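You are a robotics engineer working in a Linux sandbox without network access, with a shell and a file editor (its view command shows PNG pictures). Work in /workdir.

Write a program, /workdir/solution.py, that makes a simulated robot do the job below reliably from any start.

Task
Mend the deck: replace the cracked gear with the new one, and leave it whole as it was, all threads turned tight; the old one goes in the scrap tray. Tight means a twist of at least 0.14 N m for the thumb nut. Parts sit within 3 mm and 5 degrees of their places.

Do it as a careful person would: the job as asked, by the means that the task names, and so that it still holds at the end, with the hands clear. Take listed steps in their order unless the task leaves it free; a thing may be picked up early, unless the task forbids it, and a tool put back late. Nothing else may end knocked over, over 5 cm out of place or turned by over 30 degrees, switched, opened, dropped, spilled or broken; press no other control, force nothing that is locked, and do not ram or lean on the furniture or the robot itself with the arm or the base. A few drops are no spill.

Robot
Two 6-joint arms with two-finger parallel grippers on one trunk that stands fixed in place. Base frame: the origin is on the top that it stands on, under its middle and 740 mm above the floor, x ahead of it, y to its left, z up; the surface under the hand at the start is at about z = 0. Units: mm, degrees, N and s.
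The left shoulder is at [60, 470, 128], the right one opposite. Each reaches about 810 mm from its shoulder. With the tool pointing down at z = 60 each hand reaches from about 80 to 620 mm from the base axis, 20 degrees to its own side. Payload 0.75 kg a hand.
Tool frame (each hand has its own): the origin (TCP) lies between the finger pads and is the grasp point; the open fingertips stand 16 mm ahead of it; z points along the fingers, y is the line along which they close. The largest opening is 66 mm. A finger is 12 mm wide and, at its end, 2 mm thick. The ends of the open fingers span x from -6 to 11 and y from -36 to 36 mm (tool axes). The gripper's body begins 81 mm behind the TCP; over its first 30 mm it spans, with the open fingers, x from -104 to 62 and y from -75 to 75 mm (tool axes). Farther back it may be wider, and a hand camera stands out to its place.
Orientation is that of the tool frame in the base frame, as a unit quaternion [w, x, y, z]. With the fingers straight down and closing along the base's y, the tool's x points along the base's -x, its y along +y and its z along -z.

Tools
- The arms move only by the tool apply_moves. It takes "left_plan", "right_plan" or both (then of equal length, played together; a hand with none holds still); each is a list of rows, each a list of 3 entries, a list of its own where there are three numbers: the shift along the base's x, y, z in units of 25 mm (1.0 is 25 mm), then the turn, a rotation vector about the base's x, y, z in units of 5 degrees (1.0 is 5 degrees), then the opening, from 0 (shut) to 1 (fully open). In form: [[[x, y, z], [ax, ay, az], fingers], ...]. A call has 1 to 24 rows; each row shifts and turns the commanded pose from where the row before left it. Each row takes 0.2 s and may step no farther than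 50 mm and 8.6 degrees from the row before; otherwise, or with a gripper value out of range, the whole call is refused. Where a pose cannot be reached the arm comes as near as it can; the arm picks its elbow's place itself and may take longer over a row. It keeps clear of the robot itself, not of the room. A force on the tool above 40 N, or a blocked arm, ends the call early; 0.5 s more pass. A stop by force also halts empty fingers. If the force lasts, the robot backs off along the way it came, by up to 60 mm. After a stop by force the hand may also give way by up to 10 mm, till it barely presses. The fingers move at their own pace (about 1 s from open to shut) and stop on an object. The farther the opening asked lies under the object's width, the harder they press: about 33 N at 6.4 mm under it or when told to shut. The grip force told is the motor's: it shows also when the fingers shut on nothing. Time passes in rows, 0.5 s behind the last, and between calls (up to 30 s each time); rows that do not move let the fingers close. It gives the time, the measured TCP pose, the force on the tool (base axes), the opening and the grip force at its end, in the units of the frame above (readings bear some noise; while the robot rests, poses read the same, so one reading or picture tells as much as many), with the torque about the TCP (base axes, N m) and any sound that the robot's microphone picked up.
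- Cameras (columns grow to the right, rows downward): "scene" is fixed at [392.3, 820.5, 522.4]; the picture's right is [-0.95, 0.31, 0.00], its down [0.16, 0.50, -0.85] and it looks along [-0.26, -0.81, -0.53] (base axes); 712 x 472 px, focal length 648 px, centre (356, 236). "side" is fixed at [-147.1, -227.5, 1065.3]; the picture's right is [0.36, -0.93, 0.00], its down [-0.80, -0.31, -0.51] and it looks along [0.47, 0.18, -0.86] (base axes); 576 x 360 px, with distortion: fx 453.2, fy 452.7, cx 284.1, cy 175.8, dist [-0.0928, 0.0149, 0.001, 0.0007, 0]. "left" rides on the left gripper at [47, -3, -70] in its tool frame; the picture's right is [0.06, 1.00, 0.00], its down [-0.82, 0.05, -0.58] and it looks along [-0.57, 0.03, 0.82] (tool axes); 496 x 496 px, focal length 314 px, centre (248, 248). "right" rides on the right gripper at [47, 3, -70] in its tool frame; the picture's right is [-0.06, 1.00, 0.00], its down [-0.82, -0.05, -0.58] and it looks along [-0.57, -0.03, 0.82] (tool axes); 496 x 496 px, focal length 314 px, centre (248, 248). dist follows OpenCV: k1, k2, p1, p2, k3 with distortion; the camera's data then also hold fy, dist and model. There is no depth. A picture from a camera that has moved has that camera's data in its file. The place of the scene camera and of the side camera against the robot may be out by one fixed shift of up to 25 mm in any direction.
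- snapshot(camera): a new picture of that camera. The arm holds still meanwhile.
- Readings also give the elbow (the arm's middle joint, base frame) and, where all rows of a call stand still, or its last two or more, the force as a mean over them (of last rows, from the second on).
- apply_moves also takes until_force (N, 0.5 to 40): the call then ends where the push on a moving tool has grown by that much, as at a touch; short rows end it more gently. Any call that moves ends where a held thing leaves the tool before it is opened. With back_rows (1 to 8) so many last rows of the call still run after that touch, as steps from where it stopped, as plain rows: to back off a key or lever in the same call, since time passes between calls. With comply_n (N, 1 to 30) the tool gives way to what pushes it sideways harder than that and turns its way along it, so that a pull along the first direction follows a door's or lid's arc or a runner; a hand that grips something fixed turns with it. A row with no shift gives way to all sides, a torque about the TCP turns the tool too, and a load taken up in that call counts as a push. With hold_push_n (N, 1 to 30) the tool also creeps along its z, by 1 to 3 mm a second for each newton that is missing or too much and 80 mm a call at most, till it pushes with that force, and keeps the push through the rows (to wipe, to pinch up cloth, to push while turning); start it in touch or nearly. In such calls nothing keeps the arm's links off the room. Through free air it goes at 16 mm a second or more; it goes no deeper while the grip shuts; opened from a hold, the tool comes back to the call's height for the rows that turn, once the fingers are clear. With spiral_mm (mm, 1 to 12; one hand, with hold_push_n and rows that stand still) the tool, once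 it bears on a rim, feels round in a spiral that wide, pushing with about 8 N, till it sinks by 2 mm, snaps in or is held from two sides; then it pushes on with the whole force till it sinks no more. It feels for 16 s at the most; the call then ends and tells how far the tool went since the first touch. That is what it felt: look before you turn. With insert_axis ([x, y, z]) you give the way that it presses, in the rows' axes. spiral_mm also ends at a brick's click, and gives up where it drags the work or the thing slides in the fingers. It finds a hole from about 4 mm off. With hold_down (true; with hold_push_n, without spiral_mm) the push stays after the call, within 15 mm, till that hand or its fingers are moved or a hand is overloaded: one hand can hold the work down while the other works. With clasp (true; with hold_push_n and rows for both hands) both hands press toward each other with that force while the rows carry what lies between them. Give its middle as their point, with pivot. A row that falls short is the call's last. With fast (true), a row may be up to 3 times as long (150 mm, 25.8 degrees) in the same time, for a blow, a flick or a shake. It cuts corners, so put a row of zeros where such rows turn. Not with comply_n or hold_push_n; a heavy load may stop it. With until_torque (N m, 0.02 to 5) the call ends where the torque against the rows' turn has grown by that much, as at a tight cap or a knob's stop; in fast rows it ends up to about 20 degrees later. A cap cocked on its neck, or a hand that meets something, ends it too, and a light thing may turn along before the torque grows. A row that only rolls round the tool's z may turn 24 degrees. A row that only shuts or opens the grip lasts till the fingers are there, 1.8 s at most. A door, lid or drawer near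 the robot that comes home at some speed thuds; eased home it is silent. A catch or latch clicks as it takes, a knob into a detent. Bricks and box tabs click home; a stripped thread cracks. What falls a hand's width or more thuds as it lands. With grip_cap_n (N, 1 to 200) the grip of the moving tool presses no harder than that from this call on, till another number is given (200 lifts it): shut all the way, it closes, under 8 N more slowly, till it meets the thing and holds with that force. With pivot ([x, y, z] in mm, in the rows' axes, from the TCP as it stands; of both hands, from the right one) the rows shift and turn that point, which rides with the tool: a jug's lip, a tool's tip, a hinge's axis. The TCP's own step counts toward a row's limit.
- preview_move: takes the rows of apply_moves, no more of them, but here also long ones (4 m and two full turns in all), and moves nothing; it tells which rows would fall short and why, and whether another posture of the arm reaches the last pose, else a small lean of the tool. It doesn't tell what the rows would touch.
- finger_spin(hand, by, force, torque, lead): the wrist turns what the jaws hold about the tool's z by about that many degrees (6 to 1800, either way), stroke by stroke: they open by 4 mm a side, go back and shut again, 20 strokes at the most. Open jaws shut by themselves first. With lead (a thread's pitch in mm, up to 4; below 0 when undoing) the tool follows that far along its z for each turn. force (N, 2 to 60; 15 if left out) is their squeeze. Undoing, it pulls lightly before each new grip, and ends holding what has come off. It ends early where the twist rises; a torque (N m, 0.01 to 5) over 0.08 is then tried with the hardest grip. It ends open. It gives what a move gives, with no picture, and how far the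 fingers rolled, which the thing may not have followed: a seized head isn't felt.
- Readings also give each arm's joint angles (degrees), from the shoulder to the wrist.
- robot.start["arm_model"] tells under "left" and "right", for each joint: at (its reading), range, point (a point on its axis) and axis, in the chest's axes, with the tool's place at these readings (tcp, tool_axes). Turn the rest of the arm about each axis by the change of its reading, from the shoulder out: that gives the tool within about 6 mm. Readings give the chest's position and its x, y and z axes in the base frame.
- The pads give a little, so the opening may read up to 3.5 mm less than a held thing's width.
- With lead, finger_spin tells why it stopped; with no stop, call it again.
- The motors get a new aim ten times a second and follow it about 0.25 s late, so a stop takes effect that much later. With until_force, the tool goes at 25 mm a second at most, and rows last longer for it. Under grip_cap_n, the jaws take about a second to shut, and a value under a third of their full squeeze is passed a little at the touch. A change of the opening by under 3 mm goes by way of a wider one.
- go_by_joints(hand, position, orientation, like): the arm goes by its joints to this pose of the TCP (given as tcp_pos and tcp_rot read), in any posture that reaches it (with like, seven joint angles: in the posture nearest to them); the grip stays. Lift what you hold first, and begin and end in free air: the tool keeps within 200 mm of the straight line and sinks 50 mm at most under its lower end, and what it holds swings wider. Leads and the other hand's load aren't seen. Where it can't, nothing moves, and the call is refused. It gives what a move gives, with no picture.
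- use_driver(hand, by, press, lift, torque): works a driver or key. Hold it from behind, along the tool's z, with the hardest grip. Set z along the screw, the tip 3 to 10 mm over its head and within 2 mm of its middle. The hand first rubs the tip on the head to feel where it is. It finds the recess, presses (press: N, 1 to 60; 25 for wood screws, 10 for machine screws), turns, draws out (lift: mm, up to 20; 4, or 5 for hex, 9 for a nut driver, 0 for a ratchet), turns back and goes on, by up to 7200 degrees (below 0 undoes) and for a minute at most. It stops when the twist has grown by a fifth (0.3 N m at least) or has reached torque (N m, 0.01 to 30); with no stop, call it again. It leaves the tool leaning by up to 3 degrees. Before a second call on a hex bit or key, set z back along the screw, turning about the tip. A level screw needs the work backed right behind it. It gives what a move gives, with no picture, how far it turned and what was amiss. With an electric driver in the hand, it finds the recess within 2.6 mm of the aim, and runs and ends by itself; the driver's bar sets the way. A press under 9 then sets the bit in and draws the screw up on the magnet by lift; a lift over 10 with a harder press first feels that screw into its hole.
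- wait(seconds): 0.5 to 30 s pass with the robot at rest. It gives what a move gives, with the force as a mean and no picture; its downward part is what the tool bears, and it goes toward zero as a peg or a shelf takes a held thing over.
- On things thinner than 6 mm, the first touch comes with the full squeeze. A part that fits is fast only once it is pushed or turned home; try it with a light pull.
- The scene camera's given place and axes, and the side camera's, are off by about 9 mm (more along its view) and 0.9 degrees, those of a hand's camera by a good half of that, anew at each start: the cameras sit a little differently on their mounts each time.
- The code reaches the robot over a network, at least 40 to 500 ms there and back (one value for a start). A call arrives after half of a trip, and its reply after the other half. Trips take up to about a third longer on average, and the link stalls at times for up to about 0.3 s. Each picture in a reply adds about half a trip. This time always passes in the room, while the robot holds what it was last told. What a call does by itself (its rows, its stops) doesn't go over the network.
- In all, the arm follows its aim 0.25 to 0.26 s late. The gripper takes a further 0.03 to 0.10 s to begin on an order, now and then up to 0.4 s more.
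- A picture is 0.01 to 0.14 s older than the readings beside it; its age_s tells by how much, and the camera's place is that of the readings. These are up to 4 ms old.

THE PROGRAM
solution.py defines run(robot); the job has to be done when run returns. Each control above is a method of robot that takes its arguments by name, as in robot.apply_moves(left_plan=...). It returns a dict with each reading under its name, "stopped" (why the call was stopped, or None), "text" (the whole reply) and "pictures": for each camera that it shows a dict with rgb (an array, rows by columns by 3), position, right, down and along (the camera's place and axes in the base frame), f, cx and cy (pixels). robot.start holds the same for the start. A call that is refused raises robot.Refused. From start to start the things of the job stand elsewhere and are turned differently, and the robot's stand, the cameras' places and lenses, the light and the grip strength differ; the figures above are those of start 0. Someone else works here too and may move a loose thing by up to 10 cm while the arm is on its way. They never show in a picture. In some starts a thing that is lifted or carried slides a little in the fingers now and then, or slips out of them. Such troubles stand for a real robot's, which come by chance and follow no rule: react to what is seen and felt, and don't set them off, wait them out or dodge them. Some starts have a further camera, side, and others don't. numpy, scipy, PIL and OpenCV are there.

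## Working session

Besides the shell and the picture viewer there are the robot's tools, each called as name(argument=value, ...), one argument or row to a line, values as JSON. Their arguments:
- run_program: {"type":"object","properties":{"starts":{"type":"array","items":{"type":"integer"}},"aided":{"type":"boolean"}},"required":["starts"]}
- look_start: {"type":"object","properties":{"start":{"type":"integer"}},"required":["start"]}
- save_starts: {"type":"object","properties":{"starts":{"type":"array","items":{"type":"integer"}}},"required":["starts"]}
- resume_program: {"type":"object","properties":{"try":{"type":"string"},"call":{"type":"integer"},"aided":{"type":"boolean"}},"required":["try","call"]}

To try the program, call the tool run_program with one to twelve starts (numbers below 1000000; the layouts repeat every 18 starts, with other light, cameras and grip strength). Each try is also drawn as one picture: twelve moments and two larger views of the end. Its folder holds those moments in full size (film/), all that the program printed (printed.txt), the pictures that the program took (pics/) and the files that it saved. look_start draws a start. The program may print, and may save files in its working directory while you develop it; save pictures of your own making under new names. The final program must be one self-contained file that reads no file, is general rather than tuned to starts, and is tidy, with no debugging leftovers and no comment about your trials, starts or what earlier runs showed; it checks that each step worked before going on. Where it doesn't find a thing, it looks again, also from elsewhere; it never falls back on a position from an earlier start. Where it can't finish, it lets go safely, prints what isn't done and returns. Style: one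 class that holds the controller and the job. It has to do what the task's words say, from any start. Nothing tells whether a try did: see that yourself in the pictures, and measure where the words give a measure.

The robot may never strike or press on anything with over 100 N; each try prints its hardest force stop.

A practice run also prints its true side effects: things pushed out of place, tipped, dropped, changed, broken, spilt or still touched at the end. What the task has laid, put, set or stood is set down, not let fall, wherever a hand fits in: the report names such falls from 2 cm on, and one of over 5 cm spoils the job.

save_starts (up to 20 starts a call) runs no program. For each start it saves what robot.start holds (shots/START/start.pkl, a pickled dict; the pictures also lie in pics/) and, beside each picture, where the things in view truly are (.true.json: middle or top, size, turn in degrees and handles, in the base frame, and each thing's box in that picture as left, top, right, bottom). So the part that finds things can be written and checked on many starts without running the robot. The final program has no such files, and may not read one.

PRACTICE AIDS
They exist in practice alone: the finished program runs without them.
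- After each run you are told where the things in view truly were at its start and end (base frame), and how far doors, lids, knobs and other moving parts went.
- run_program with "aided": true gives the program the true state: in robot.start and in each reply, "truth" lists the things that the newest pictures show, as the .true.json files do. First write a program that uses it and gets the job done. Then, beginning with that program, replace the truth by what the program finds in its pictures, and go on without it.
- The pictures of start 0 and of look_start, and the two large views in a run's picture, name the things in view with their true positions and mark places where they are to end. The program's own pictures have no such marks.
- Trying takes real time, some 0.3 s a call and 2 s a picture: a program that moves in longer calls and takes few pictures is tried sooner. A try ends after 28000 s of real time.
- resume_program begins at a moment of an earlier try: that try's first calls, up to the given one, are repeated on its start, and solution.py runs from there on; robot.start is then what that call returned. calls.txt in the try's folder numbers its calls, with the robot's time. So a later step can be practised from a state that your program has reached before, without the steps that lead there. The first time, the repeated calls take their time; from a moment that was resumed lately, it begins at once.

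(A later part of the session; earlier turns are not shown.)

run_program(
  starts=[0,2,3,6,8,9,11,12,13,15,16,17],
  aided=true,
)

```text
start 0: the program crashed; ended at 10 s after 10 calls; force stops 0; side effects: none; picture: runs/014_start0/film.png
truly, at the start (base frame, mm): tape deck middle [109.0, 300.0, 34.0], turned -86.0 degrees; reel hub middle [124.0, 322.0, 41.0], turned -86.0 degrees; reel hub middle [126.0, 280.0, 41.0], turned -86.0 degrees; gear middle [361.0, 340.0, 8.0], turned 158.0 degrees; gear bridge middle [95.0, 299.0, 55.0], turned -86.0 degrees; thumb nut middle [91.0, 351.0, 65.0], turned -86.0 degrees; thumb nut middle [99.0, 247.0, 65.0], turned -86.0 degrees; cracked gear middle [95.0, 299.0, 41.0], turned -86.0 degrees; scrap tray top [144.0, 92.0, 4.0], turned 124.0 degrees; leaflet middle [509.0, 228.0, 133.0], turned -90.0 degrees; leaflet middle [515.0, -255.0, 133.0], turned -90.0 degrees; keypad case middle [246.0, -360.0, 13.0], turned -90.0 degrees; switch board middle [246.0, -235.0, 6.0], turned -87.0 degrees
truly, at the end (base frame, mm): tape deck middle [109.0, 300.0, 34.0], turned -86.0 degrees; reel hub middle [124.0, 322.0, 41.0], turned -86.0 degrees; reel hub middle [126.0, 280.0, 41.0], turned -86.0 degrees; gear middle [361.0, 340.0, 8.0], turned 158.0 degrees; gear bridge middle [95.0, 299.0, 55.0], turned -86.0 degrees; thumb nut middle [91.0, 351.0, 65.0], turned -86.0 degrees; thumb nut middle [99.0, 247.0, 65.0], turned -86.0 degrees; cracked gear middle [95.0, 299.0, 41.0], turned -86.0 degrees; scrap tray top [144.0, 92.0, 4.0], turned 124.0 degrees; leaflet middle [509.0, 228.0, 133.0], turned -90.0 degrees; leaflet middle [515.0, -255.0, 133.0], turned -90.0 degrees; keypad case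 middle [246.0, -360.0, 13.0], turned -90.0 degrees; scrap tray middle [144.0, 92.0, 10.0], turned 124.0 degrees; switch board middle [246.0, -235.0, 6.0], turned -87.0 degrees; top frame middle [246.0, -115.0, 13.0], turned -92.0 degrees
True
True
True
True
True
mount 0.50 [-3.71  2.98  3.    0.1  -0.04 -0.01]
mount 0.59 [-5.96  3.73  7.86 -0.14 -0.01 -0.57]
mount 0.58 [-6.04  3.87  7.97 -0.09  0.01 -0.53]
mount 0.63 [-6.98  5.54 11.32  0.13 -0.09 -0.05]
mount 0.59 [-5.63  3.17  6.35 -0.11  0.1  -0.73]
mat [-0.19 -0.12]
[None, None, None]
Traceback (most recent call last):
  File "solution.py", line 606, in run
    S=[max(((v,f) for v,f in zip(V[1:4],F) if f),key=lambda s:s[1].count)]; j.calibrate(S,mount)
       ~~~^^^^^^^^^^^^^^^^^^^^^^^^^^^^^^^^^^^^^^^^^^^^^^^^^^^^^^^^^^^^^^^
ValueError: max() iterable argument is empty

start 2: the program ran to its end; ended at 41 s after 32 calls; force stops 0; side effects: none; picture: runs/014_start2/film.png
truly, at the start (base frame, mm): tape deck middle [73.0, 222.0, 34.0], turned -38.0 degrees; reel hub middle [66.0, 248.0, 41.0], turned -38.0 degrees; reel hub middle [100.0, 222.0, 41.0], turned -38.0 degrees; gear middle [223.0, 315.0, 8.0], turned -5.0 degrees; gear bridge middle [65.0, 211.0, 55.0], turned -38.0 degrees; thumb nut middle [23.0, 243.0, 65.0], turned -38.0 degrees; thumb nut middle [106.0, 180.0, 65.0], turned -38.0 degrees; cracked gear middle [65.0, 211.0, 41.0], turned -38.0 degrees; scrap tray top [251.0, 150.0, 4.0], turned 164.0 degrees; leaflet middle [440.0, 278.0, 133.0], turned -89.0 degrees; leaflet middle [465.0, -255.0, 133.0], turned -90.0 degrees; keypad case middle [196.0, -360.0, 13.0], turned -90.0 degrees; switch board middle [196.0, -235.0, 6.0], turned -87.0 degrees; scrap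 tray middle [251.0, 150.0, 10.0], turned 164.0 degrees; top frame middle [196.0, -115.0, 13.0], turned -92.0 degrees
truly, at the end (base frame, mm): tape deck middle [73.0, 222.0, 34.0], turned -38.0 degrees; reel hub middle [66.0, 248.0, 41.0], turned -38.0 degrees; reel hub middle [100.0, 222.0, 41.0], turned -38.0 degrees; gear middle [223.0, 315.0, 8.0], turned -5.0 degrees; gear bridge middle [65.0, 211.0, 55.0], turned -38.0 degrees; thumb nut middle [23.0, 243.0, 65.0], turned -38.0 degrees; thumb nut middle [106.0, 180.0, 65.0], turned -38.0 degrees; cracked gear middle [65.0, 211.0, 41.0], turned -38.0 degrees; scrap tray top [251.0, 150.0, 4.0], turned 164.0 degrees; scrap tray middle [251.0, 150.0, 10.0], turned 164.0 degrees; leaflet middle [440.0, 278.0, 133.0], turned -89.0 degrees; leaflet middle [465.0, -255.0, 133.0], turned -90.0 degrees; top frame middle [196.0, -115.0, 13.0], turned -92.0 degrees; keypad case middle [196.0, -360.0, 13.0], turned -90.0 degrees; switch board middle [196.0, -235.0, 6.0], turned -87.0 degrees
True
True
True
True
True
mount 1.00 [  7.97  -1.99 -11.52  -0.05  -0.23  -0.05]
mount 1.00 [  7.88  -2.38 -11.42  -0.15  -0.19  -0.2 ]
mount 0.95 [  7.87  -2.26 -11.62  -0.11  -0.15  -0.14]
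mount 0.99 [  7.9   -2.35 -11.54  -0.17  -0.18  -0.16]
mount 0.97 [  7.87  -2.14 -11.5   -0.05  -0.17  -0.14]
mat [-0.19 -0.13]
[None, (np.float64(0.94), 294), None]
True 0.90 288 [-1.05 -2.33 -1.   -0.05 -0.21 -0.09] miss [ 2.43 -0.76 -7.71  0.84 -0.24 -3.39]
True 0.91 288 [-0.26  0.34 -0.25  0.55 -0.35 -0.04] miss [ 1.1  -1.8  -2.98 -0.02  1.47  0.42]
True 0.97 235 [-0.14 -0.08 -0.49  0.32 -0.07 -0.05] miss [ 1.91 -1.45  4.92 -1.95 -1.58  0.48]
True 0.96 200 [ 0.41  0.17 -0.1  -0.04 -0.24  0.04] miss [-0.79  2.19 -0.63 -0.41  0.62 -0.47]
True 0.95 267 [-0.63 -0.04 -0.11 -0.09  0.35  0.04] miss [-0.27  0.38  0.97 -0.19  0.   -0.48]
off [-0.    0.42 -0.25 -1.52  1.86  3.14] deck [ 61.35 212.6 ] mount change [-0.35 -0.13 -0.17  0.03  0.19 -0.04] rms 0.5642193295239667
deck off [ 0.01 -1.65 41.  ] -0.8045764116633336
== checkpoint setup call 20
tray [-2.15 -1.01  2.98 -1.52  0.39  0.54]

start 3: the program ran to its end; ended at 47 s after 33 calls; force stops 0; side effects: none; picture: runs/014_start3/film.png
truly, at the start (base frame, mm): tape deck middle [198.0, 75.0, 34.0], turned -108.0 degrees; reel hub middle [220.0, 90.0, 41.0], turned -108.0 degrees; reel hub middle [206.0, 50.0, 41.0], turned -108.0 degrees; gear middle [403.0, 110.0, 8.0], turned 114.0 degrees; gear bridge middle [185.0, 80.0, 55.0], turned -108.0 degrees; thumb nut middle [201.0, 129.0, 65.0], turned -108.0 degrees; thumb nut middle [168.0, 30.0, 65.0], turned -108.0 degrees; cracked gear middle [185.0, 80.0, 41.0], turned -108.0 degrees; scrap tray top [392.0, -32.0, 4.0], turned 3.0 degrees; scrap tray middle [392.0, -32.0, 10.0], turned 3.0 degrees; top frame middle [346.0, -265.0, 13.0], turned -92.0 degrees; leaflet middle [601.0, 62.0, 133.0], turned -98.0 degrees; switch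 board middle [346.0, -385.0, 6.0], turned -87.0 degrees
truly, at the end (base frame, mm): tape deck middle [198.0, 75.0, 34.0], turned -108.0 degrees; reel hub middle [220.0, 90.0, 41.0], turned -108.0 degrees; reel hub middle [206.0, 50.0, 41.0], turned -108.0 degrees; gear middle [403.0, 110.0, 8.0], turned 114.0 degrees; gear bridge middle [185.0, 80.0, 55.0], turned -108.0 degrees; thumb nut middle [201.0, 129.0, 65.0], turned -108.0 degrees; thumb nut middle [168.0, 30.0, 65.0], turned -108.0 degrees; cracked gear middle [185.0, 80.0, 41.0], turned -108.0 degrees; scrap tray top [392.0, -32.0, 4.0], turned 3.0 degrees; scrap tray middle [392.0, -32.0, 10.0], turned 3.0 degrees; leaflet middle [601.0, 62.0, 133.0], turned -98.0 degrees; top frame middle [346.0, -265.0, 13.0], turned -92.0 degrees; keypad case middle [346.0, -510.0, 13.0], turned -90.0 degrees; switch board middle [346.0, -385.0, 6.0], turned -87.0 degrees; leaflet middle [615.0, -405.0, 133.0], turned -90.0 degrees
True
True
True
True
True
mount 0.99 [-1.86 -2.01  1.14  0.17  0.24 -0.42]
mount 0.97 [-1.89 -2.24  1.14  0.07  0.25 -0.48]
mount 0.96 [-1.85 -2.31  1.19  0.05  0.21 -0.5 ]
mount 0.95 [-1.83 -2.29  1.18  0.04  0.21 -0.5 ]
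mount 0.99 [-1.92 -2.25  1.16  0.07  0.28 -0.49]
mat [-0.26 -0.09]
[(np.float64(0.92), 177), (np.float64(0.9), 190), (np.float64(0.93), 282)]
True 0.91 257 [ 0.28 -1.16 -0.64  0.06 -0.24 -0.17] miss [ 3.87 -3.94 -4.64  0.21 -0.12  0.11]
True 0.92 186 [0.56 0.39 0.09 0.22 0.13 0.02] miss [ 0.61 -4.17 -2.41 -0.55  1.82 -0.04]
True 0.95 237 [-0.97 -0.25 -0.35 -0.17  0.09 -0.01] miss [ 3.34 -1.36  3.81 -0.91 -1.39 -0.08]
True 0.92 199 [-0.62 -0.5  -0.17 -0.19  0.3  -0.05] miss [-2.96  1.76  4.09 -0.72  0.47 -0.07]
True 0.91 262 [ 0.22 -0.23 -0.42  0.02 -0.18 -0.09] miss [ 1.02 -0.3   0.75 -0.09 -0.11  0.28]
off [-0.   -0.18  0.41  2.96 -0.1  -0.2 ] deck [176.18  74.46] mount change [-0.19  0.16 -0.33  0.04  0.28  0.  ] rms 0.6341735002362752
deck off [-0.76  2.6  41.  ] -1.402167127810955
== checkpoint setup call 21
tray [-10.2  -42.52  -1.16  -0.78   1.44  22.07]

start 6: the program ran to its end; ended at 53 s after 33 calls; force stops 0; side effects: none; picture: runs/014_start6/film.png
truly, at the start (base frame, mm): tape deck middle [406.0, 32.0, 34.0], turned -113.0 degrees; reel hub middle [429.0, 45.0, 41.0], turned -113.0 degrees; reel hub middle [413.0, 6.0, 41.0], turned -113.0 degrees; gear middle [364.0, 222.0, 8.0], turned 120.0 degrees; gear bridge middle [393.0, 37.0, 55.0], turned -113.0 degrees; thumb nut middle [413.0, 85.0, 65.0], turned -113.0 degrees; thumb nut middle [373.0, -11.0, 65.0], turned -113.0 degrees; cracked gear middle [393.0, 37.0, 41.0], turned -113.0 degrees; scrap tray top [198.0, 27.0, 4.0], turned -74.0 degrees; scrap tray middle [198.0, 27.0, 10.0], turned -74.0 degrees; top frame middle [346.0, -265.0, 13.0], turned -92.0 degrees; leaflet middle [631.0, 85.0, 133.0], turned -91.0 degrees; switch board middle [346.0, -385.0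, 6.0], turned -87.0 degrees
truly, at the end (base frame, mm): tape deck middle [406.0, 32.0, 34.0], turned -113.0 degrees; reel hub middle [429.0, 45.0, 41.0], turned -113.0 degrees; reel hub middle [413.0, 6.0, 41.0], turned -113.0 degrees; gear middle [364.0, 222.0, 8.0], turned 120.0 degrees; gear bridge middle [393.0, 37.0, 55.0], turned -113.0 degrees; thumb nut middle [413.0, 85.0, 65.0], turned -113.0 degrees; thumb nut middle [373.0, -11.0, 65.0], turned -113.0 degrees; cracked gear middle [393.0, 37.0, 41.0], turned -113.0 degrees; scrap tray top [198.0, 27.0, 4.0], turned -74.0 degrees; scrap tray middle [198.0, 27.0, 10.0], turned -74.0 degrees; keypad case middle [346.0, -510.0, 13.0], turned -90.0 degrees; switch board middle [346.0, -385.0, 6.0], turned -87.0 degrees; top frame middle [346.0, -265.0, 13.0], turned -92.0 degrees; leaflet middle [615.0, -405.0, 133.0], turned -90.0 degrees; leaflet middle [631.0, 85.0, 133.0], turned -91.0 degrees
True
True
True
True
True
mount 0.93 [ 4.82  0.16 -0.37  0.15  0.18  0.17]
mount 0.99 [ 4.76 -0.06 -0.4   0.03  0.22  0.12]
mount 0.95 [ 4.79 -0.17 -0.44  0.02  0.2   0.08]
mount 0.96 [ 4.84 -0.1  -0.42  0.    0.16  0.12]
mount 1.00 [ 4.73 -0.19 -0.39  0.    0.24  0.06]
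mat [-0.19 -0.17]
[(np.float64(0.87), 208), None, (np.float64(0.92), 201)]
True 0.95 263 [ 4.57  2.5  -0.47 -0.02  0.29  0.01] miss [ 3.12 -2.85 -0.98  0.01  0.01 -0.93]
True 0.93 214 [-0.74  1.   -0.32  0.07  0.15 -0.  ] miss [-1.3   0.23 -0.84 -1.22  1.25  0.04]
True 0.97 245 [ 0.17 -0.65  0.11 -0.07 -0.24 -0.01] miss [ 2.76  2.94 -0.54 -0.14 -1.38 -0.02]
True 0.87 202 [ 0.11  0.04  0.05 -0.06 -0.01 -0.01] miss [-1.72 -0.87 10.39 -1.24 -0.2   0.15]
True 0.94 209 [ 0.06 -0.27 -0.27  0.03  0.05 -0.02] miss [-1.56  1.48 -3.8   1.67  1.35  0.  ]
off [ 0.    0.08 -0.1   1.04  0.08  0.98] deck [391.15  34.18] mount change [ 0.11  0.35 -0.04  0.36  0.05 -0.01] rms 0.3986328364371176
deck off [-0.68  0.89 41.  ] -0.33357528649814583
== checkpoint setup call 21
tray [-1.16 -1.14 -0.32 -1.54  1.24 -0.26]

start 8: the program ran to its end; ended at 51 s after 33 calls; force stops 0; side effects: none; picture: runs/014_start8/film.png
truly, at the start (base frame, mm): tape deck middle [291.0, 120.0, 34.0], turned -139.0 degrees; reel hub middle [318.0, 122.0, 41.0], turned -139.0 degrees; reel hub middle [286.0, 94.0, 41.0], turned -139.0 degrees; gear middle [444.0, 166.0, 8.0], turned 31.0 degrees; gear bridge middle [282.0, 131.0, 55.0], turned -139.0 degrees; thumb nut middle [321.0, 165.0, 65.0], turned -139.0 degrees; thumb nut middle [243.0, 96.0, 65.0], turned -139.0 degrees; cracked gear middle [282.0, 131.0, 41.0], turned -139.0 degrees; scrap tray top [335.0, -122.0, 4.0], turned -107.0 degrees; scrap tray middle [335.0, -122.0, 10.0], turned -107.0 degrees; top frame middle [346.0, -265.0, 13.0], turned -92.0 degrees; leaflet middle [603.0, 68.0, 133.0], turned -88.0 degrees; switch board middle [346.0, -385.0, 6.0], turned -87.0 degrees
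truly, at the end (base frame, mm): tape deck middle [291.0, 120.0, 34.0], turned -139.0 degrees; reel hub middle [318.0, 122.0, 41.0], turned -139.0 degrees; reel hub middle [286.0, 94.0, 41.0], turned -139.0 degrees; gear middle [444.0, 166.0, 8.0], turned 31.0 degrees; gear bridge middle [282.0, 131.0, 55.0], turned -139.0 degrees; thumb nut middle [321.0, 165.0, 65.0], turned -139.0 degrees; thumb nut middle [243.0, 96.0, 65.0], turned -139.0 degrees; cracked gear middle [282.0, 131.0, 41.0], turned -139.0 degrees; scrap tray top [335.0, -122.0, 4.0], turned -107.0 degrees; scrap tray middle [335.0, -122.0, 10.0], turned -107.0 degrees; leaflet middle [603.0, 68.0, 133.0], turned -88.0 degrees; top frame middle [346.0, -265.0, 13.0], turned -92.0 degrees; keypad case middle [346.0, -510.0, 13.0], turned -90.0 degrees; switch board middle [346.0, -385.0, 6.0], turned -87.0 degrees; leaflet middle [615.0, -405.0, 133.0], turned -90.0 degrees
True
True
True
True
True
mount 0.99 [ 2.92 -0.96  1.39  0.34 -0.54 -0.07]
mount 0.99 [ 2.88 -1.16  1.43  0.25 -0.52 -0.13]
mount 0.95 [ 2.92 -1.17  1.4   0.25 -0.54 -0.14]
mount 0.90 [ 2.89 -1.16  1.42  0.26 -0.52 -0.13]
mount 0.98 [ 2.89 -1.24  1.43  0.24 -0.52 -0.17]
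mat [-0.19 -0.14]
[(np.float64(0.94), 247), None, (np.float64(0.96), 278)]
True 0.89 236 [ 8.21 -4.54 -0.03 -0.12  0.28  0.3 ] miss [ 0.83 -3.32 -3.55 -0.3   0.53  5.02]
True 0.91 219 [ 0.98  0.47 -0.44  0.25 -0.18  0.17] miss [ 1.5  -1.43 -1.86 -0.97  1.11 -0.12]
True 0.96 259 [ 0.53  0.69  0.18 -0.11 -0.23  0.03] miss [ 3.83 -3.84  1.91 -1.14 -2.35 -0.23]
True 0.89 209 [-0.17  0.38 -0.07  0.13  0.05  0.12] miss [-2.81  2.12  3.02 -0.92  0.14  0.03]
True 0.87 184 [ 0.36  0.15  0.35  0.22 -0.05 -0.09] miss [0.27 1.47 0.72 0.14 0.11 0.28]
off [-0.    0.02 -0.26  2.93  0.38 -4.58] deck [276.39 125.34] mount change [-0.06  0.32  0.08  0.05  0.05  0.05] rms 0.6347795244992124
deck off [-0.92  1.47 41.  ] -1.0979325051316522
== checkpoint setup call 21
tray [-49.46 -77.33  -3.67   6.75   8.33  18.06]

start 9: the program ran to its end; ended at 52 s after 33 calls; force stops 0; side effects: none; picture: runs/014_start9/film.png
truly, at the start (base frame, mm): tape deck middle [199.0, 29.0, 34.0], turned -36.0 degrees; reel hub middle [191.0, 55.0, 41.0], turned -36.0 degrees; reel hub middle [226.0, 30.0, 41.0], turned -36.0 degrees; gear middle [371.0, 122.0, 8.0], turned -157.0 degrees; gear bridge middle [191.0, 18.0, 55.0], turned -36.0 degrees; thumb nut middle [149.0, 48.0, 65.0], turned -36.0 degrees; thumb nut middle [233.0, -12.0, 65.0], turned -36.0 degrees; cracked gear middle [191.0, 18.0, 41.0], turned -36.0 degrees; scrap tray top [414.0, -50.0, 4.0], turned -150.0 degrees; scrap tray middle [414.0, -50.0, 10.0], turned -150.0 degrees; top frame middle [346.0, -265.0, 13.0], turned -92.0 degrees; leaflet middle [623.0, 98.0, 133.0], turned -90.0 degrees; switch board middle [346.0, -385.0, 6.0], turned -87.0 degrees; leaflet middle [615.0, -405.0, 133.0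], turned -90.0 degrees
truly, at the end (base frame, mm): tape deck middle [199.0, 29.0, 34.0], turned -36.0 degrees; reel hub middle [191.0, 55.0, 41.0], turned -36.0 degrees; reel hub middle [226.0, 30.0, 41.0], turned -36.0 degrees; gear middle [371.0, 122.0, 8.0], turned -157.0 degrees; gear bridge middle [191.0, 18.0, 55.0], turned -36.0 degrees; thumb nut middle [149.0, 48.0, 65.0], turned -36.0 degrees; thumb nut middle [233.0, -12.0, 65.0], turned -36.0 degrees; cracked gear middle [191.0, 18.0, 41.0], turned -36.0 degrees; scrap tray top [414.0, -50.0, 4.0], turned -150.0 degrees; scrap tray middle [414.0, -50.0, 10.0], turned -150.0 degrees; leaflet middle [623.0, 98.0, 133.0], turned -90.0 degrees; top frame middle [346.0, -265.0, 13.0], turned -92.0 degrees; keypad case middle [346.0, -510.0, 13.0], turned -90.0 degrees; switch board middle [346.0, -385.0, 6.0], turned -87.0 degrees; leaflet middle [615.0, -405.0, 133.0], turned -90.0 degrees
True
True
True
True
True
mount 1.00 [-8.64  2.88  3.97 -0.67  0.07 -0.  ]
mount 0.96 [-8.68  2.82  3.94 -0.71  0.11 -0.01]
mount 1.00 [-8.64  2.79  3.94 -0.73  0.07 -0.02]
mount 0.93 [-8.6   2.85  3.97 -0.69  0.03 -0.01]
mount 1.00 [-8.66  2.82  3.96 -0.7   0.09 -0.02]
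mat [-0.22 -0.11]
[None, (np.float64(0.99), 270), (np.float64(0.97), 320)]
True 0.96 256 [-0.05 -3.22  0.34  0.15 -0.12 -0.34] miss [ 4.98 -7.32 -2.25  0.4  -0.39 -1.24]
True 0.94 256 [ 0.64  0.69  0.69  0.52  0.04 -0.12] miss [-1.06  0.34  3.46 -0.78  0.56 -0.37]
True 0.96 232 [-1.19 -0.07  0.1  -0.09  0.27 -0.05] miss [ 2.11  1.53 -1.94 -0.48 -1.66 -0.46]
True 0.96 201 [ 0.04  0.63 -0.03  0.   -0.14 -0.03] miss [-2.55  2.12  0.61 -0.97  0.81 -0.21]
True 0.98 277 [-0.77 -0.89 -0.05 -0.21  0.55  0.  ] miss [ 0.26  0.61  0.04  0.02  0.46 -0.78]
off [ 0.    0.03  0.68 -0.52 -1.08  3.05] deck [194.03  19.02] mount change [-0.22  0.03 -0.11  0.11  0.28 -0.04] rms 0.7775929853017404
deck off [ 0.04 -0.12 41.  ] 0.3887011158874145
== checkpoint setup call 21
tray [  7.49 -49.26  -1.19   1.46   4.15  20.11]

start 11: the program ran to its end; ended at 46 s after 33 calls; force stops 0; side effects: none; picture: runs/014_start11/film.png
truly, at the start (base frame, mm): tape deck middle [265.0, 154.0, 34.0], turned -49.0 degrees; reel hub middle [263.0, 180.0, 41.0], turned -49.0 degrees; reel hub middle [291.0, 148.0, 41.0], turned -49.0 degrees; gear middle [225.0, -2.0, 8.0], turned 52.0 degrees; gear bridge middle [255.0, 145.0, 55.0], turned -49.0 degrees; thumb nut middle [221.0, 184.0, 65.0], turned -49.0 degrees; thumb nut middle [289.0, 105.0, 65.0], turned -49.0 degrees; cracked gear middle [255.0, 145.0, 41.0], turned -49.0 degrees; scrap tray top [353.0, -130.0, 4.0], turned -135.0 degrees; scrap tray middle [353.0, -130.0, 10.0], turned -135.0 degrees; leaflet middle [548.0, -12.0, 133.0], turned -90.0 degrees; top frame middle [296.0, -315.0, 13.0], turned -92.0 degrees; switch board middle [296.0, -435.0, 6.0], turned -87.0 degrees
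truly, at the end (base frame, mm): tape deck middle [265.0, 154.0, 34.0], turned -49.0 degrees; reel hub middle [263.0, 180.0, 41.0], turned -49.0 degrees; reel hub middle [291.0, 148.0, 41.0], turned -49.0 degrees; gear middle [225.0, -2.0, 8.0], turned 52.0 degrees; gear bridge middle [255.0, 145.0, 55.0], turned -49.0 degrees; thumb nut middle [221.0, 184.0, 65.0], turned -49.0 degrees; thumb nut middle [289.0, 105.0, 65.0], turned -49.0 degrees; cracked gear middle [255.0, 145.0, 41.0], turned -49.0 degrees; scrap tray top [353.0, -130.0, 4.0], turned -135.0 degrees; scrap tray middle [353.0, -130.0, 10.0], turned -135.0 degrees; leaflet middle [548.0, -12.0, 133.0], turned -90.0 degrees; top frame middle [296.0, -315.0, 13.0], turned -92.0 degrees; switch board middle [296.0, -435.0, 6.0], turned -87.0 degrees; keypad case middle [296.0, -560.0, 13.0], turned -90.0 degrees; leaflet middle [565.0, -455.0, 133.0], turned -90.0 degrees
True
True
True
True
True
mount 0.97 [ 0.77  1.38 -0.04 -0.19 -0.12 -0.37]
mount 0.98 [ 0.73  1.53 -0.   -0.15 -0.1  -0.31]
mount 0.97 [ 0.71  1.22 -0.02 -0.24 -0.08 -0.42]
mount 0.93 [ 0.7   1.23  0.01 -0.25 -0.08 -0.41]
mount 0.97 [ 0.63  1.46 -0.01 -0.14 -0.04 -0.33]
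mat [-0.21 -0.17]
[(np.float64(0.88), 245), (np.float64(0.98), 245), (np.float64(0.98), 145)]
True 0.94 297 [-1.61  0.15 -1.44 -0.15 -0.62 -0.05] miss [ 5.66 -4.96 -2.72 -0.39 -0.59 -0.08]
True 0.91 210 [-0.88  0.82 -0.26  0.5  -0.05 -0.03] miss [ 1.88 -3.33 -1.22 -0.77  1.41  0.29]
True 0.92 223 [ 0.15 -0.24  0.35  0.22 -0.27 -0.  ] miss [ 1.94 -1.94  4.16 -0.56 -1.33  0.19]
True 0.94 191 [-0.4   0.52  0.11  0.09  0.04 -0.15] miss [-1.6  -0.21  0.67 -0.88  0.33 -0.01]
True 0.94 302 [ 0.1   0.03  0.36  0.03 -0.07  0.05] miss [ 0.2   1.43  0.54  0.05 -0.05  0.05]
off [-0.   -0.12 -0.07 -0.76 -1.58 -0.29] deck [261.86 146.45] mount change [-0.18  0.26  0.04  0.28  0.11  0.  ] rms 0.5816607906880721
deck off [-1.24  1.99 41.  ] 0.9964177178683826
== checkpoint setup call 21
tray [ 0.02  0.    5.65 22.61 13.9  -0.05]

start 12: the program ran to its end; ended at 46 s after 33 calls; force stops 0; side effects: none; picture: runs/014_start12/film.png
truly, at the start (base frame, mm): tape deck middle [304.0, 123.0, 34.0], turned -90.0 degrees; reel hub middle [320.0, 145.0, 41.0], turned -90.0 degrees; reel hub middle [320.0, 102.0, 41.0], turned -90.0 degrees; gear middle [477.0, 151.0, 8.0], turned 171.0 degrees; gear bridge middle [290.0, 123.0, 55.0], turned -90.0 degrees; thumb nut middle [289.0, 175.0, 65.0], turned -90.0 degrees; thumb nut middle [290.0, 71.0, 65.0], turned -90.0 degrees; cracked gear middle [290.0, 123.0, 41.0], turned -90.0 degrees; scrap tray top [436.0, -102.0, 4.0], turned -96.0 degrees; scrap tray middle [436.0, -102.0, 10.0], turned -96.0 degrees; top frame middle [346.0, -265.0, 13.0], turned -92.0 degrees; leaflet middle [623.0, 78.0, 133.0], turned -89.0 degrees; switch board middle [346.0, -385.0, 6.0], turned -87.0 degrees
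truly, at the end (base frame, mm): tape deck middle [304.0, 123.0, 34.0], turned -90.0 degrees; reel hub middle [320.0, 145.0, 41.0], turned -90.0 degrees; reel hub middle [320.0, 102.0, 41.0], turned -90.0 degrees; gear middle [477.0, 151.0, 8.0], turned 171.0 degrees; gear bridge middle [290.0, 123.0, 55.0], turned -90.0 degrees; thumb nut middle [289.0, 175.0, 65.0], turned -90.0 degrees; thumb nut middle [290.0, 71.0, 65.0], turned -90.0 degrees; cracked gear middle [290.0, 123.0, 41.0], turned -90.0 degrees; scrap tray top [436.0, -102.0, 4.0], turned -96.0 degrees; scrap tray middle [436.0, -102.0, 10.0], turned -96.0 degrees; leaflet middle [623.0, 78.0, 133.0], turned -89.0 degrees; top frame middle [346.0, -265.0, 13.0], turned -92.0 degrees; keypad case middle [346.0, -510.0, 13.0], turned -90.0 degrees; switch board middle [346.0, -385.0, 6.0], turned -87.0 degrees; leaflet middle [615.0, -405.0, 133.0], turned -90.0 degrees
True
True
True
True
True
mount 1.00 [-7.8  -1.98  6.59 -0.12  0.21 -0.67]
mount 0.99 [-7.84 -2.11  6.61 -0.19  0.22 -0.69]
mount 0.96 [-7.75 -2.11  6.61 -0.16  0.15 -0.69]
mount 0.91 [-7.72 -2.08  6.63 -0.17  0.13 -0.69]
mount 1.00 [-7.84 -2.14  6.63 -0.19  0.22 -0.71]
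mat [-0.25 -0.1 ]
[(np.float64(0.88), 223), None, (np.float64(0.92), 189)]
True 0.93 275 [ 0.02 -1.48 -0.59 -0.21 -0.23 -0.09] miss [ 5.82 -5.63 -1.31  0.07 -0.19 -0.32]
True 0.89 184 [-0.71  0.1   0.71  0.12  0.44  0.04] miss [ 3.94 -3.98 -2.59 -1.78  1.45  0.26]
True 0.95 221 [-1.14 -0.49  0.28 -0.29  0.58  0.  ] miss [ 0.37  2.22  1.6  -0.37 -1.74  0.34]
True 0.89 199 [-0.13 -0.02 -0.32 -0.13 -0.06 -0.08] miss [-3.7   0.66  4.89 -1.07 -0.27  0.06]
True 0.92 266 [-0.16 -0.6   0.12 -0.27  0.   -0.01] miss [-0.45  1.42 -0.03  0.17  0.26 -0.2 ]
off [ 0.    0.06  0.33  0.34 -1.61 -0.14] deck [293.86 121.91] mount change [-0.21  0.11 -0.14  0.08  0.11  0.  ] rms 0.6760079410762277
deck off [-1.7   2.53 41.  ] 0.3576959110026863
== checkpoint setup call 21
tray [ -7.1  -20.88   3.28  20.71  18.08   5.52]

start 13: the program ran to its end; ended at 46 s after 37 calls; force stops 0; side effects: none; picture: runs/014_start13/film.png
truly, at the start (base frame, mm): tape deck middle [146.0, 268.0, 34.0], turned -92.0 degrees; reel hub middle [162.0, 289.0, 41.0], turned -92.0 degrees; reel hub middle [161.0, 246.0, 41.0], turned -92.0 degrees; gear middle [292.0, 300.0, 8.0], turned 101.0 degrees; gear bridge middle [132.0, 268.0, 55.0], turned -92.0 degrees; thumb nut middle [133.0, 320.0, 65.0], turned -92.0 degrees; thumb nut middle [130.0, 216.0, 65.0], turned -92.0 degrees; cracked gear middle [132.0, 268.0, 41.0], turned -92.0 degrees; scrap tray top [130.0, 45.0, 4.0], turned -79.0 degrees; top frame middle [196.0, -115.0, 13.0], turned -92.0 degrees; scrap tray middle [130.0, 45.0, 10.0], turned -79.0 degrees; leaflet middle [463.0, 253.0, 133.0], turned -91.0 degrees; switch board middle [196.0, -235.0, 6.0], turned -87.0 degrees; leaflet middle [465.0,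 -255.0, 133.0], turned -90.0 degrees; keypad case middle [196.0, -360.0, 13.0], turned -90.0 degrees
truly, at the end (base frame, mm): tape deck middle [146.0, 268.0, 34.0], turned -92.0 degrees; reel hub middle [162.0, 289.0, 41.0], turned -92.0 degrees; reel hub middle [161.0, 246.0, 41.0], turned -92.0 degrees; gear middle [292.0, 300.0, 8.0], turned 101.0 degrees; gear bridge middle [132.0, 268.0, 55.0], turned -92.0 degrees; thumb nut middle [133.0, 320.0, 65.0], turned -92.0 degrees; thumb nut middle [130.0, 216.0, 65.0], turned -92.0 degrees; cracked gear middle [132.0, 268.0, 41.0], turned -92.0 degrees; scrap tray top [130.0, 45.0, 4.0], turned -79.0 degrees; scrap tray middle [130.0, 45.0, 10.0], turned -79.0 degrees; top frame middle [196.0, -115.0, 13.0], turned -92.0 degrees; switch board middle [196.0, -235.0, 6.0], turned -87.0 degrees; keypad case middle [196.0, -360.0, 13.0], turned -90.0 degrees; leaflet middle [465.0, -255.0, 133.0], turned -90.0 degrees; leaflet middle [463.0, 253.0, 133.0], turned -91.0 degrees
True
True
True
True
True
mount 0.99 [-1.72 -4.44  5.84 -0.35 -0.28 -0.27]
mount 1.00 [-1.76 -4.65  5.87 -0.41 -0.27 -0.36]
mount 0.96 [-1.75 -4.72  5.82 -0.45 -0.27 -0.37]
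mount 0.93 [-1.74 -4.68  5.85 -0.44 -0.28 -0.36]
mount 0.99 [-1.73 -4.55  5.88 -0.37 -0.3  -0.32]
mat [-0.18 -0.11]
[(np.float64(0.97), 197), (np.float64(0.99), 203), None]
True 0.96 302 [ 5.36 -1.99 -0.55 -0.1   0.36  0.39] miss [ 2.67 -2.01 -7.    0.99  0.51  4.05]
True 0.86 185 [-0.14  0.82 -0.26  0.24  0.21  0.22] miss [-1.14 -0.28 -3.06 -0.44  1.38  0.2 ]
True 0.95 239 [-0.58  0.53  0.19  0.13  0.26  0.05] miss [ 2.45 -0.7   1.79 -0.71 -1.58 -0.05]
True 0.90 203 [ 0.42 -0.11 -0.22  0.02  0.11 -0.06] miss [-2.    1.25 -0.42 -0.3   0.04 -0.12]
True 0.96 288 [ 0.26  0.36  0.18  0.14 -0.14 -0.03] miss [ 1.23  0.26  2.31 -0.39 -0.43 -0.07]
off [-0.    0.33 -0.36 -1.95  2.45 -4.15] deck [128.49 270.87] mount change [-0.21  0.33 -0.16  0.23  0.18  0.05] rms 0.5272813360289423
deck off [ 1.26 -3.66 41.  ] -0.6384718949405936
== checkpoint setup call 21
-1 170 every row is in reach
-1 -170 every row is in reach
tray [-3.65 -0.56  3.39 -1.34  0.67  0.37]

start 15: the program ran to its end; ended at 47 s after 36 calls; force stops 0; side effects: none; picture: runs/014_start15/film.png
truly, at the start (base frame, mm): tape deck middle [163.0, 256.0, 34.0], turned -73.0 degrees; reel hub middle [172.0, 281.0, 41.0], turned -73.0 degrees; reel hub middle [185.0, 241.0, 41.0], turned -73.0 degrees; gear middle [348.0, 295.0, 8.0], turned 177.0 degrees; gear bridge middle [150.0, 252.0, 55.0], turned -73.0 degrees; thumb nut middle [134.0, 302.0, 65.0], turned -73.0 degrees; thumb nut middle [165.0, 202.0, 65.0], turned -73.0 degrees; cracked gear middle [150.0, 252.0, 41.0], turned -73.0 degrees; scrap tray top [344.0, 198.0, 4.0], turned -101.0 degrees; keypad case middle [246.0, -310.0, 13.0], turned -90.0 degrees; leaflet middle [529.0, 349.0, 133.0], turned -90.0 degrees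; leaflet middle [515.0, -205.0, 133.0], turned -90.0 degrees; scrap tray middle [344.0, 198.0, 10.0], turned -101.0 degrees; switch board middle [246.0, -185.0, 6.0], turned -87.0 degrees
truly, at the end (base frame, mm): tape deck middle [163.0, 256.0, 34.0], turned -73.0 degrees; reel hub middle [172.0, 281.0, 41.0], turned -73.0 degrees; reel hub middle [185.0, 241.0, 41.0], turned -73.0 degrees; gear middle [348.0, 295.0, 8.0], turned 177.0 degrees; gear bridge middle [150.0, 252.0, 55.0], turned -73.0 degrees; thumb nut middle [134.0, 302.0, 65.0], turned -73.0 degrees; thumb nut middle [165.0, 202.0, 65.0], turned -73.0 degrees; cracked gear middle [150.0, 252.0, 41.0], turned -73.0 degrees; scrap tray top [344.0, 198.0, 4.0], turned -101.0 degrees; scrap tray middle [344.0, 198.0, 10.0], turned -101.0 degrees; leaflet middle [529.0, 349.0, 133.0], turned -90.0 degrees; keypad case middle [246.0, -310.0, 13.0], turned -90.0 degrees; top frame middle [246.0, -65.0, 13.0], turned -92.0 degrees; leaflet middle [515.0, -205.0, 133.0], turned -90.0 degrees; switch board middle [246.0, -185.0, 6.0], turned -87.0 degrees
True
True
True
True
True
mount 0.98 [ 6.42  1.75 -4.84  0.03  0.48 -0.06]
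mount 0.99 [ 6.39  1.38 -4.74 -0.1   0.47 -0.18]
mount 0.93 [ 6.47  1.46 -4.83 -0.04  0.43 -0.15]
mount 0.98 [ 6.47  1.52 -4.78 -0.06  0.41 -0.11]
mount 0.98 [ 6.44  1.74 -4.78  0.08  0.44 -0.11]
mat [-0.18 -0.15]
[(np.float64(0.95), 225), (np.float64(0.96), 194), None]
True 0.94 293 [ 0.47 -4.2   0.75  0.2  -0.6  -0.13] miss [ 5.88 -3.83 -9.13  1.19 -0.22 -1.56]
True 0.90 202 [-0.62  0.23 -0.41  0.12  0.23  0.06] miss [ 0.32 -1.11 -1.09 -0.43  1.78  0.46]
True 0.96 244 [ 0.04 -0.55 -0.51 -0.13  0.08  0.  ] miss [ 1.73 -1.69  4.51 -1.09 -1.79 -0.25]
True 0.94 230 [-0.28  0.02 -0.04 -0.03 -0.05 -0.02] miss [-0.56  0.9   0.91 -0.28  0.27  0.11]
True 0.94 305 [ 0.07  0.06  0.25  0.   -0.12 -0.04] miss [-0.84  2.15  0.55 -0.23 -0.16 -0.13]
off [ 0.    0.11  0.27 -1.75  1.13  1.38] deck [147.92 254.99] mount change [-0.    0.22 -0.01  0.21 -0.05 -0.02] rms 0.4345899132646063
deck off [ 1.35 -3.29 41.  ] -0.19182865513997172
== checkpoint setup call 20
-1 170 every row is in reach
-1 -170 every row is in reach
tray [-2.15 -0.89 -0.36 -1.8   0.24  0.05]

start 16: the program ran to its end; ended at 48 s after 33 calls; force stops 0; side effects: none; picture: runs/014_start16/film.png
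truly, at the start (base frame, mm): tape deck middle [215.0, 57.0, 34.0], turned -97.0 degrees; reel hub middle [234.0, 76.0, 41.0], turned -97.0 degrees; reel hub middle [229.0, 34.0, 41.0], turned -97.0 degrees; gear middle [475.0, 52.0, 8.0], turned -112.0 degrees; gear bridge middle [201.0, 59.0, 55.0], turned -97.0 degrees; thumb nut middle [208.0, 111.0, 65.0], turned -97.0 degrees; thumb nut middle [195.0, 7.0, 65.0], turned -97.0 degrees; cracked gear middle [201.0, 59.0, 41.0], turned -97.0 degrees; scrap tray top [402.0, -35.0, 4.0], turned -95.0 degrees; scrap tray middle [402.0, -35.0, 10.0], turned -95.0 degrees; top frame middle [346.0, -265.0, 13.0], turned -92.0 degrees; leaflet middle [619.0, 125.0, 133.0], turned -89.0 degrees; switch board middle [346.0, -385.0, 6.0], turned -87.0 degrees; leaflet middle [615.0, -405.0, 133.0], turned -90.0 degrees; keypad case middle [346.0, -510.0, 13.0], turned -90.0 degrees
truly, at the end (base frame, mm): tape deck middle [215.0, 57.0, 34.0], turned -97.0 degrees; reel hub middle [234.0, 76.0, 41.0], turned -97.0 degrees; reel hub middle [229.0, 34.0, 41.0], turned -97.0 degrees; gear middle [475.0, 52.0, 8.0], turned -112.0 degrees; gear bridge middle [201.0, 59.0, 55.0], turned -97.0 degrees; thumb nut middle [208.0, 111.0, 65.0], turned -97.0 degrees; thumb nut middle [195.0, 7.0, 65.0], turned -97.0 degrees; cracked gear middle [201.0, 59.0, 41.0], turned -97.0 degrees; scrap tray top [402.0, -35.0, 4.0], turned -95.0 degrees; scrap tray middle [402.0, -35.0, 10.0], turned -95.0 degrees; leaflet middle [619.0, 125.0, 133.0], turned -89.0 degrees; top frame middle [346.0, -265.0, 13.0], turned -92.0 degrees; keypad case middle [346.0, -510.0, 13.0], turned -90.0 degrees; switch board middle [346.0, -385.0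, 6.0], turned -87.0 degrees; leaflet middle [615.0, -405.0, 133.0], turned -90.0 degrees
True
True
True
True
True
mount 0.99 [ 0.82 -0.84  1.13 -0.37 -0.16 -0.06]
mount 0.96 [ 0.75 -1.06  1.13 -0.46 -0.1  -0.11]
mount 0.97 [ 0.84 -1.08  1.16 -0.46 -0.18 -0.12]
mount 0.92 [ 0.77 -1.12  1.13 -0.49 -0.12 -0.13]
mount 0.95 [ 0.8  -1.04  1.17 -0.43 -0.15 -0.12]
mat [-0.21 -0.13]
[(np.float64(0.94), 200), (np.float64(0.98), 196), (np.float64(0.89), 263)]
True 0.93 292 [ 2.63 -1.12 -0.54  0.14 -0.14  0.26] miss [ 1.65 -3.29 -1.52  0.34  0.14  3.39]
True 0.89 179 [ 1.37 -0.03  0.01  0.25  0.05  0.15] miss [ 0.91 -1.4   1.44 -0.98  0.62 -0.43]
True 0.97 248 [ 0.06 -0.13 -0.27 -0.04  0.12  0.11] miss [ 1.68 -1.9   2.58 -1.09 -1.91 -0.32]
True 0.92 214 [ 0.07 -0.01 -0.25  0.   -0.04 -0.01] miss [-2.92  1.88  5.08 -0.88 -0.05  0.14]
True 0.95 290 [ 0.23  0.11 -0.4   0.07 -0.29 -0.02] miss [ 0.56 -0.26  0.11  0.43  0.21  0.21]
off [-0.   -0.53  0.4   2.43 -2.35 -2.41] deck [202.49  55.34] mount change [-0.27  0.3  -0.26  0.12  0.22  0.03] rms 0.6089173671055392
deck off [-1.28  3.73 41.  ] 0.028643063831822246
== checkpoint setup call 21
tray [-19.44 -24.46 -15.45   5.31   9.2   20.48]

start 17: the program ran to its end; ended at 37 s after 32 calls; force stops 0; side effects: none; picture: runs/014_start17/film.png
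truly, at the start (base frame, mm): tape deck middle [287.0, 230.0, 34.0], turned -113.0 degrees; reel hub middle [310.0, 243.0, 41.0], turned -113.0 degrees; reel hub middle [294.0, 204.0, 41.0], turned -113.0 degrees; gear middle [203.0, 435.0, 8.0], turned -23.0 degrees; gear bridge middle [274.0, 236.0, 55.0], turned -113.0 degrees; thumb nut middle [295.0, 283.0, 65.0], turned -113.0 degrees; thumb nut middle [254.0, 188.0, 65.0], turned -113.0 degrees; cracked gear middle [274.0, 236.0, 41.0], turned -113.0 degrees; scrap tray top [279.0, 23.0, 4.0], turned -83.0 degrees; keypad case middle [246.0, -360.0, 13.0], turned -90.0 degrees; leaflet middle [515.0, -255.0, 133.0], turned -90.0 degrees; leaflet middle [498.0, 324.0, 133.0], turned -88.0 degrees; switch board middle [246.0, -235.0, 6.0], turned -87.0 degrees; top frame middle [246.0, -115.0, 13.0], turned -92.0 degrees
truly, at the end (base frame, mm): tape deck middle [287.0, 230.0, 34.0], turned -113.0 degrees; reel hub middle [310.0, 243.0, 41.0], turned -113.0 degrees; reel hub middle [294.0, 204.0, 41.0], turned -113.0 degrees; gear middle [203.0, 435.0, 8.0], turned -23.0 degrees; gear bridge middle [274.0, 236.0, 55.0], turned -113.0 degrees; thumb nut middle [295.0, 283.0, 65.0], turned -113.0 degrees; thumb nut middle [254.0, 188.0, 65.0], turned -113.0 degrees; cracked gear middle [274.0, 236.0, 41.0], turned -113.0 degrees; scrap tray top [279.0, 23.0, 4.0], turned -83.0 degrees; scrap tray middle [279.0, 23.0, 10.0], turned -83.0 degrees; top frame middle [246.0, -115.0, 13.0], turned -92.0 degrees; keypad case middle [246.0, -360.0, 13.0], turned -90.0 degrees; leaflet middle [515.0, -255.0, 133.0], turned -90.0 degrees; switch board middle [246.0, -235.0, 6.0], turned -87.0 degrees; leaflet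 middle [498.0, 324.0, 133.0], turned -88.0 degrees
True
True
True
True
True
mount 0.99 [ 8.11  1.82 -8.54 -0.32 -0.27  0.28]
mount 0.98 [ 8.17  1.51 -8.44 -0.41 -0.32  0.17]
mount 0.98 [ 8.18  1.52 -8.52 -0.42 -0.32  0.19]
mount 0.95 [ 8.07  1.58 -8.54 -0.41 -0.25  0.22]
mount 0.99 [ 8.14  1.64 -8.47 -0.35 -0.3   0.2 ]
mat [-0.27 -0.06]
[(np.float64(0.97), 315), (np.float64(0.97), 169), None]
True 0.95 261 [-0.4   0.07  0.05  0.15  0.03  0.1 ] miss [ 2.75 -4.44 -6.01  0.06  0.2   0.43]
True 0.96 228 [-0.31  0.61 -0.28  0.17  0.05  0.05] miss [ 1.   -3.31 -4.35 -1.32  1.6   0.53]
True 0.96 289 [ 0.25 -0.31  0.12  0.2  -0.13  0.05] miss [ 1.67  1.26  5.13 -0.38 -2.52 -0.01]
True 0.87 199 [ 0.25  0.1   0.41  0.12 -0.08  0.06] miss [-1.72  0.05  0.58 -0.63  0.17 -0.35]
True 0.96 193 [ 0.26 -0.06  0.23  0.18  0.03 -0.07] miss [-0.44  0.65  2.03 -0.11 -0.21  0.1 ]
off [ 0.   -0.09  0.1   0.67  0.41 -0.73] deck [271.61 233.84] mount change [0.01 0.26 0.01 0.21 0.06 0.01] rms 0.35222766087961954
deck off [ 0.01 -0.01 41.  ] -0.5822708051136942
== checkpoint setup call 20
tray [-0.93 -1.2   6.46 -1.37  0.58 -0.03]
```

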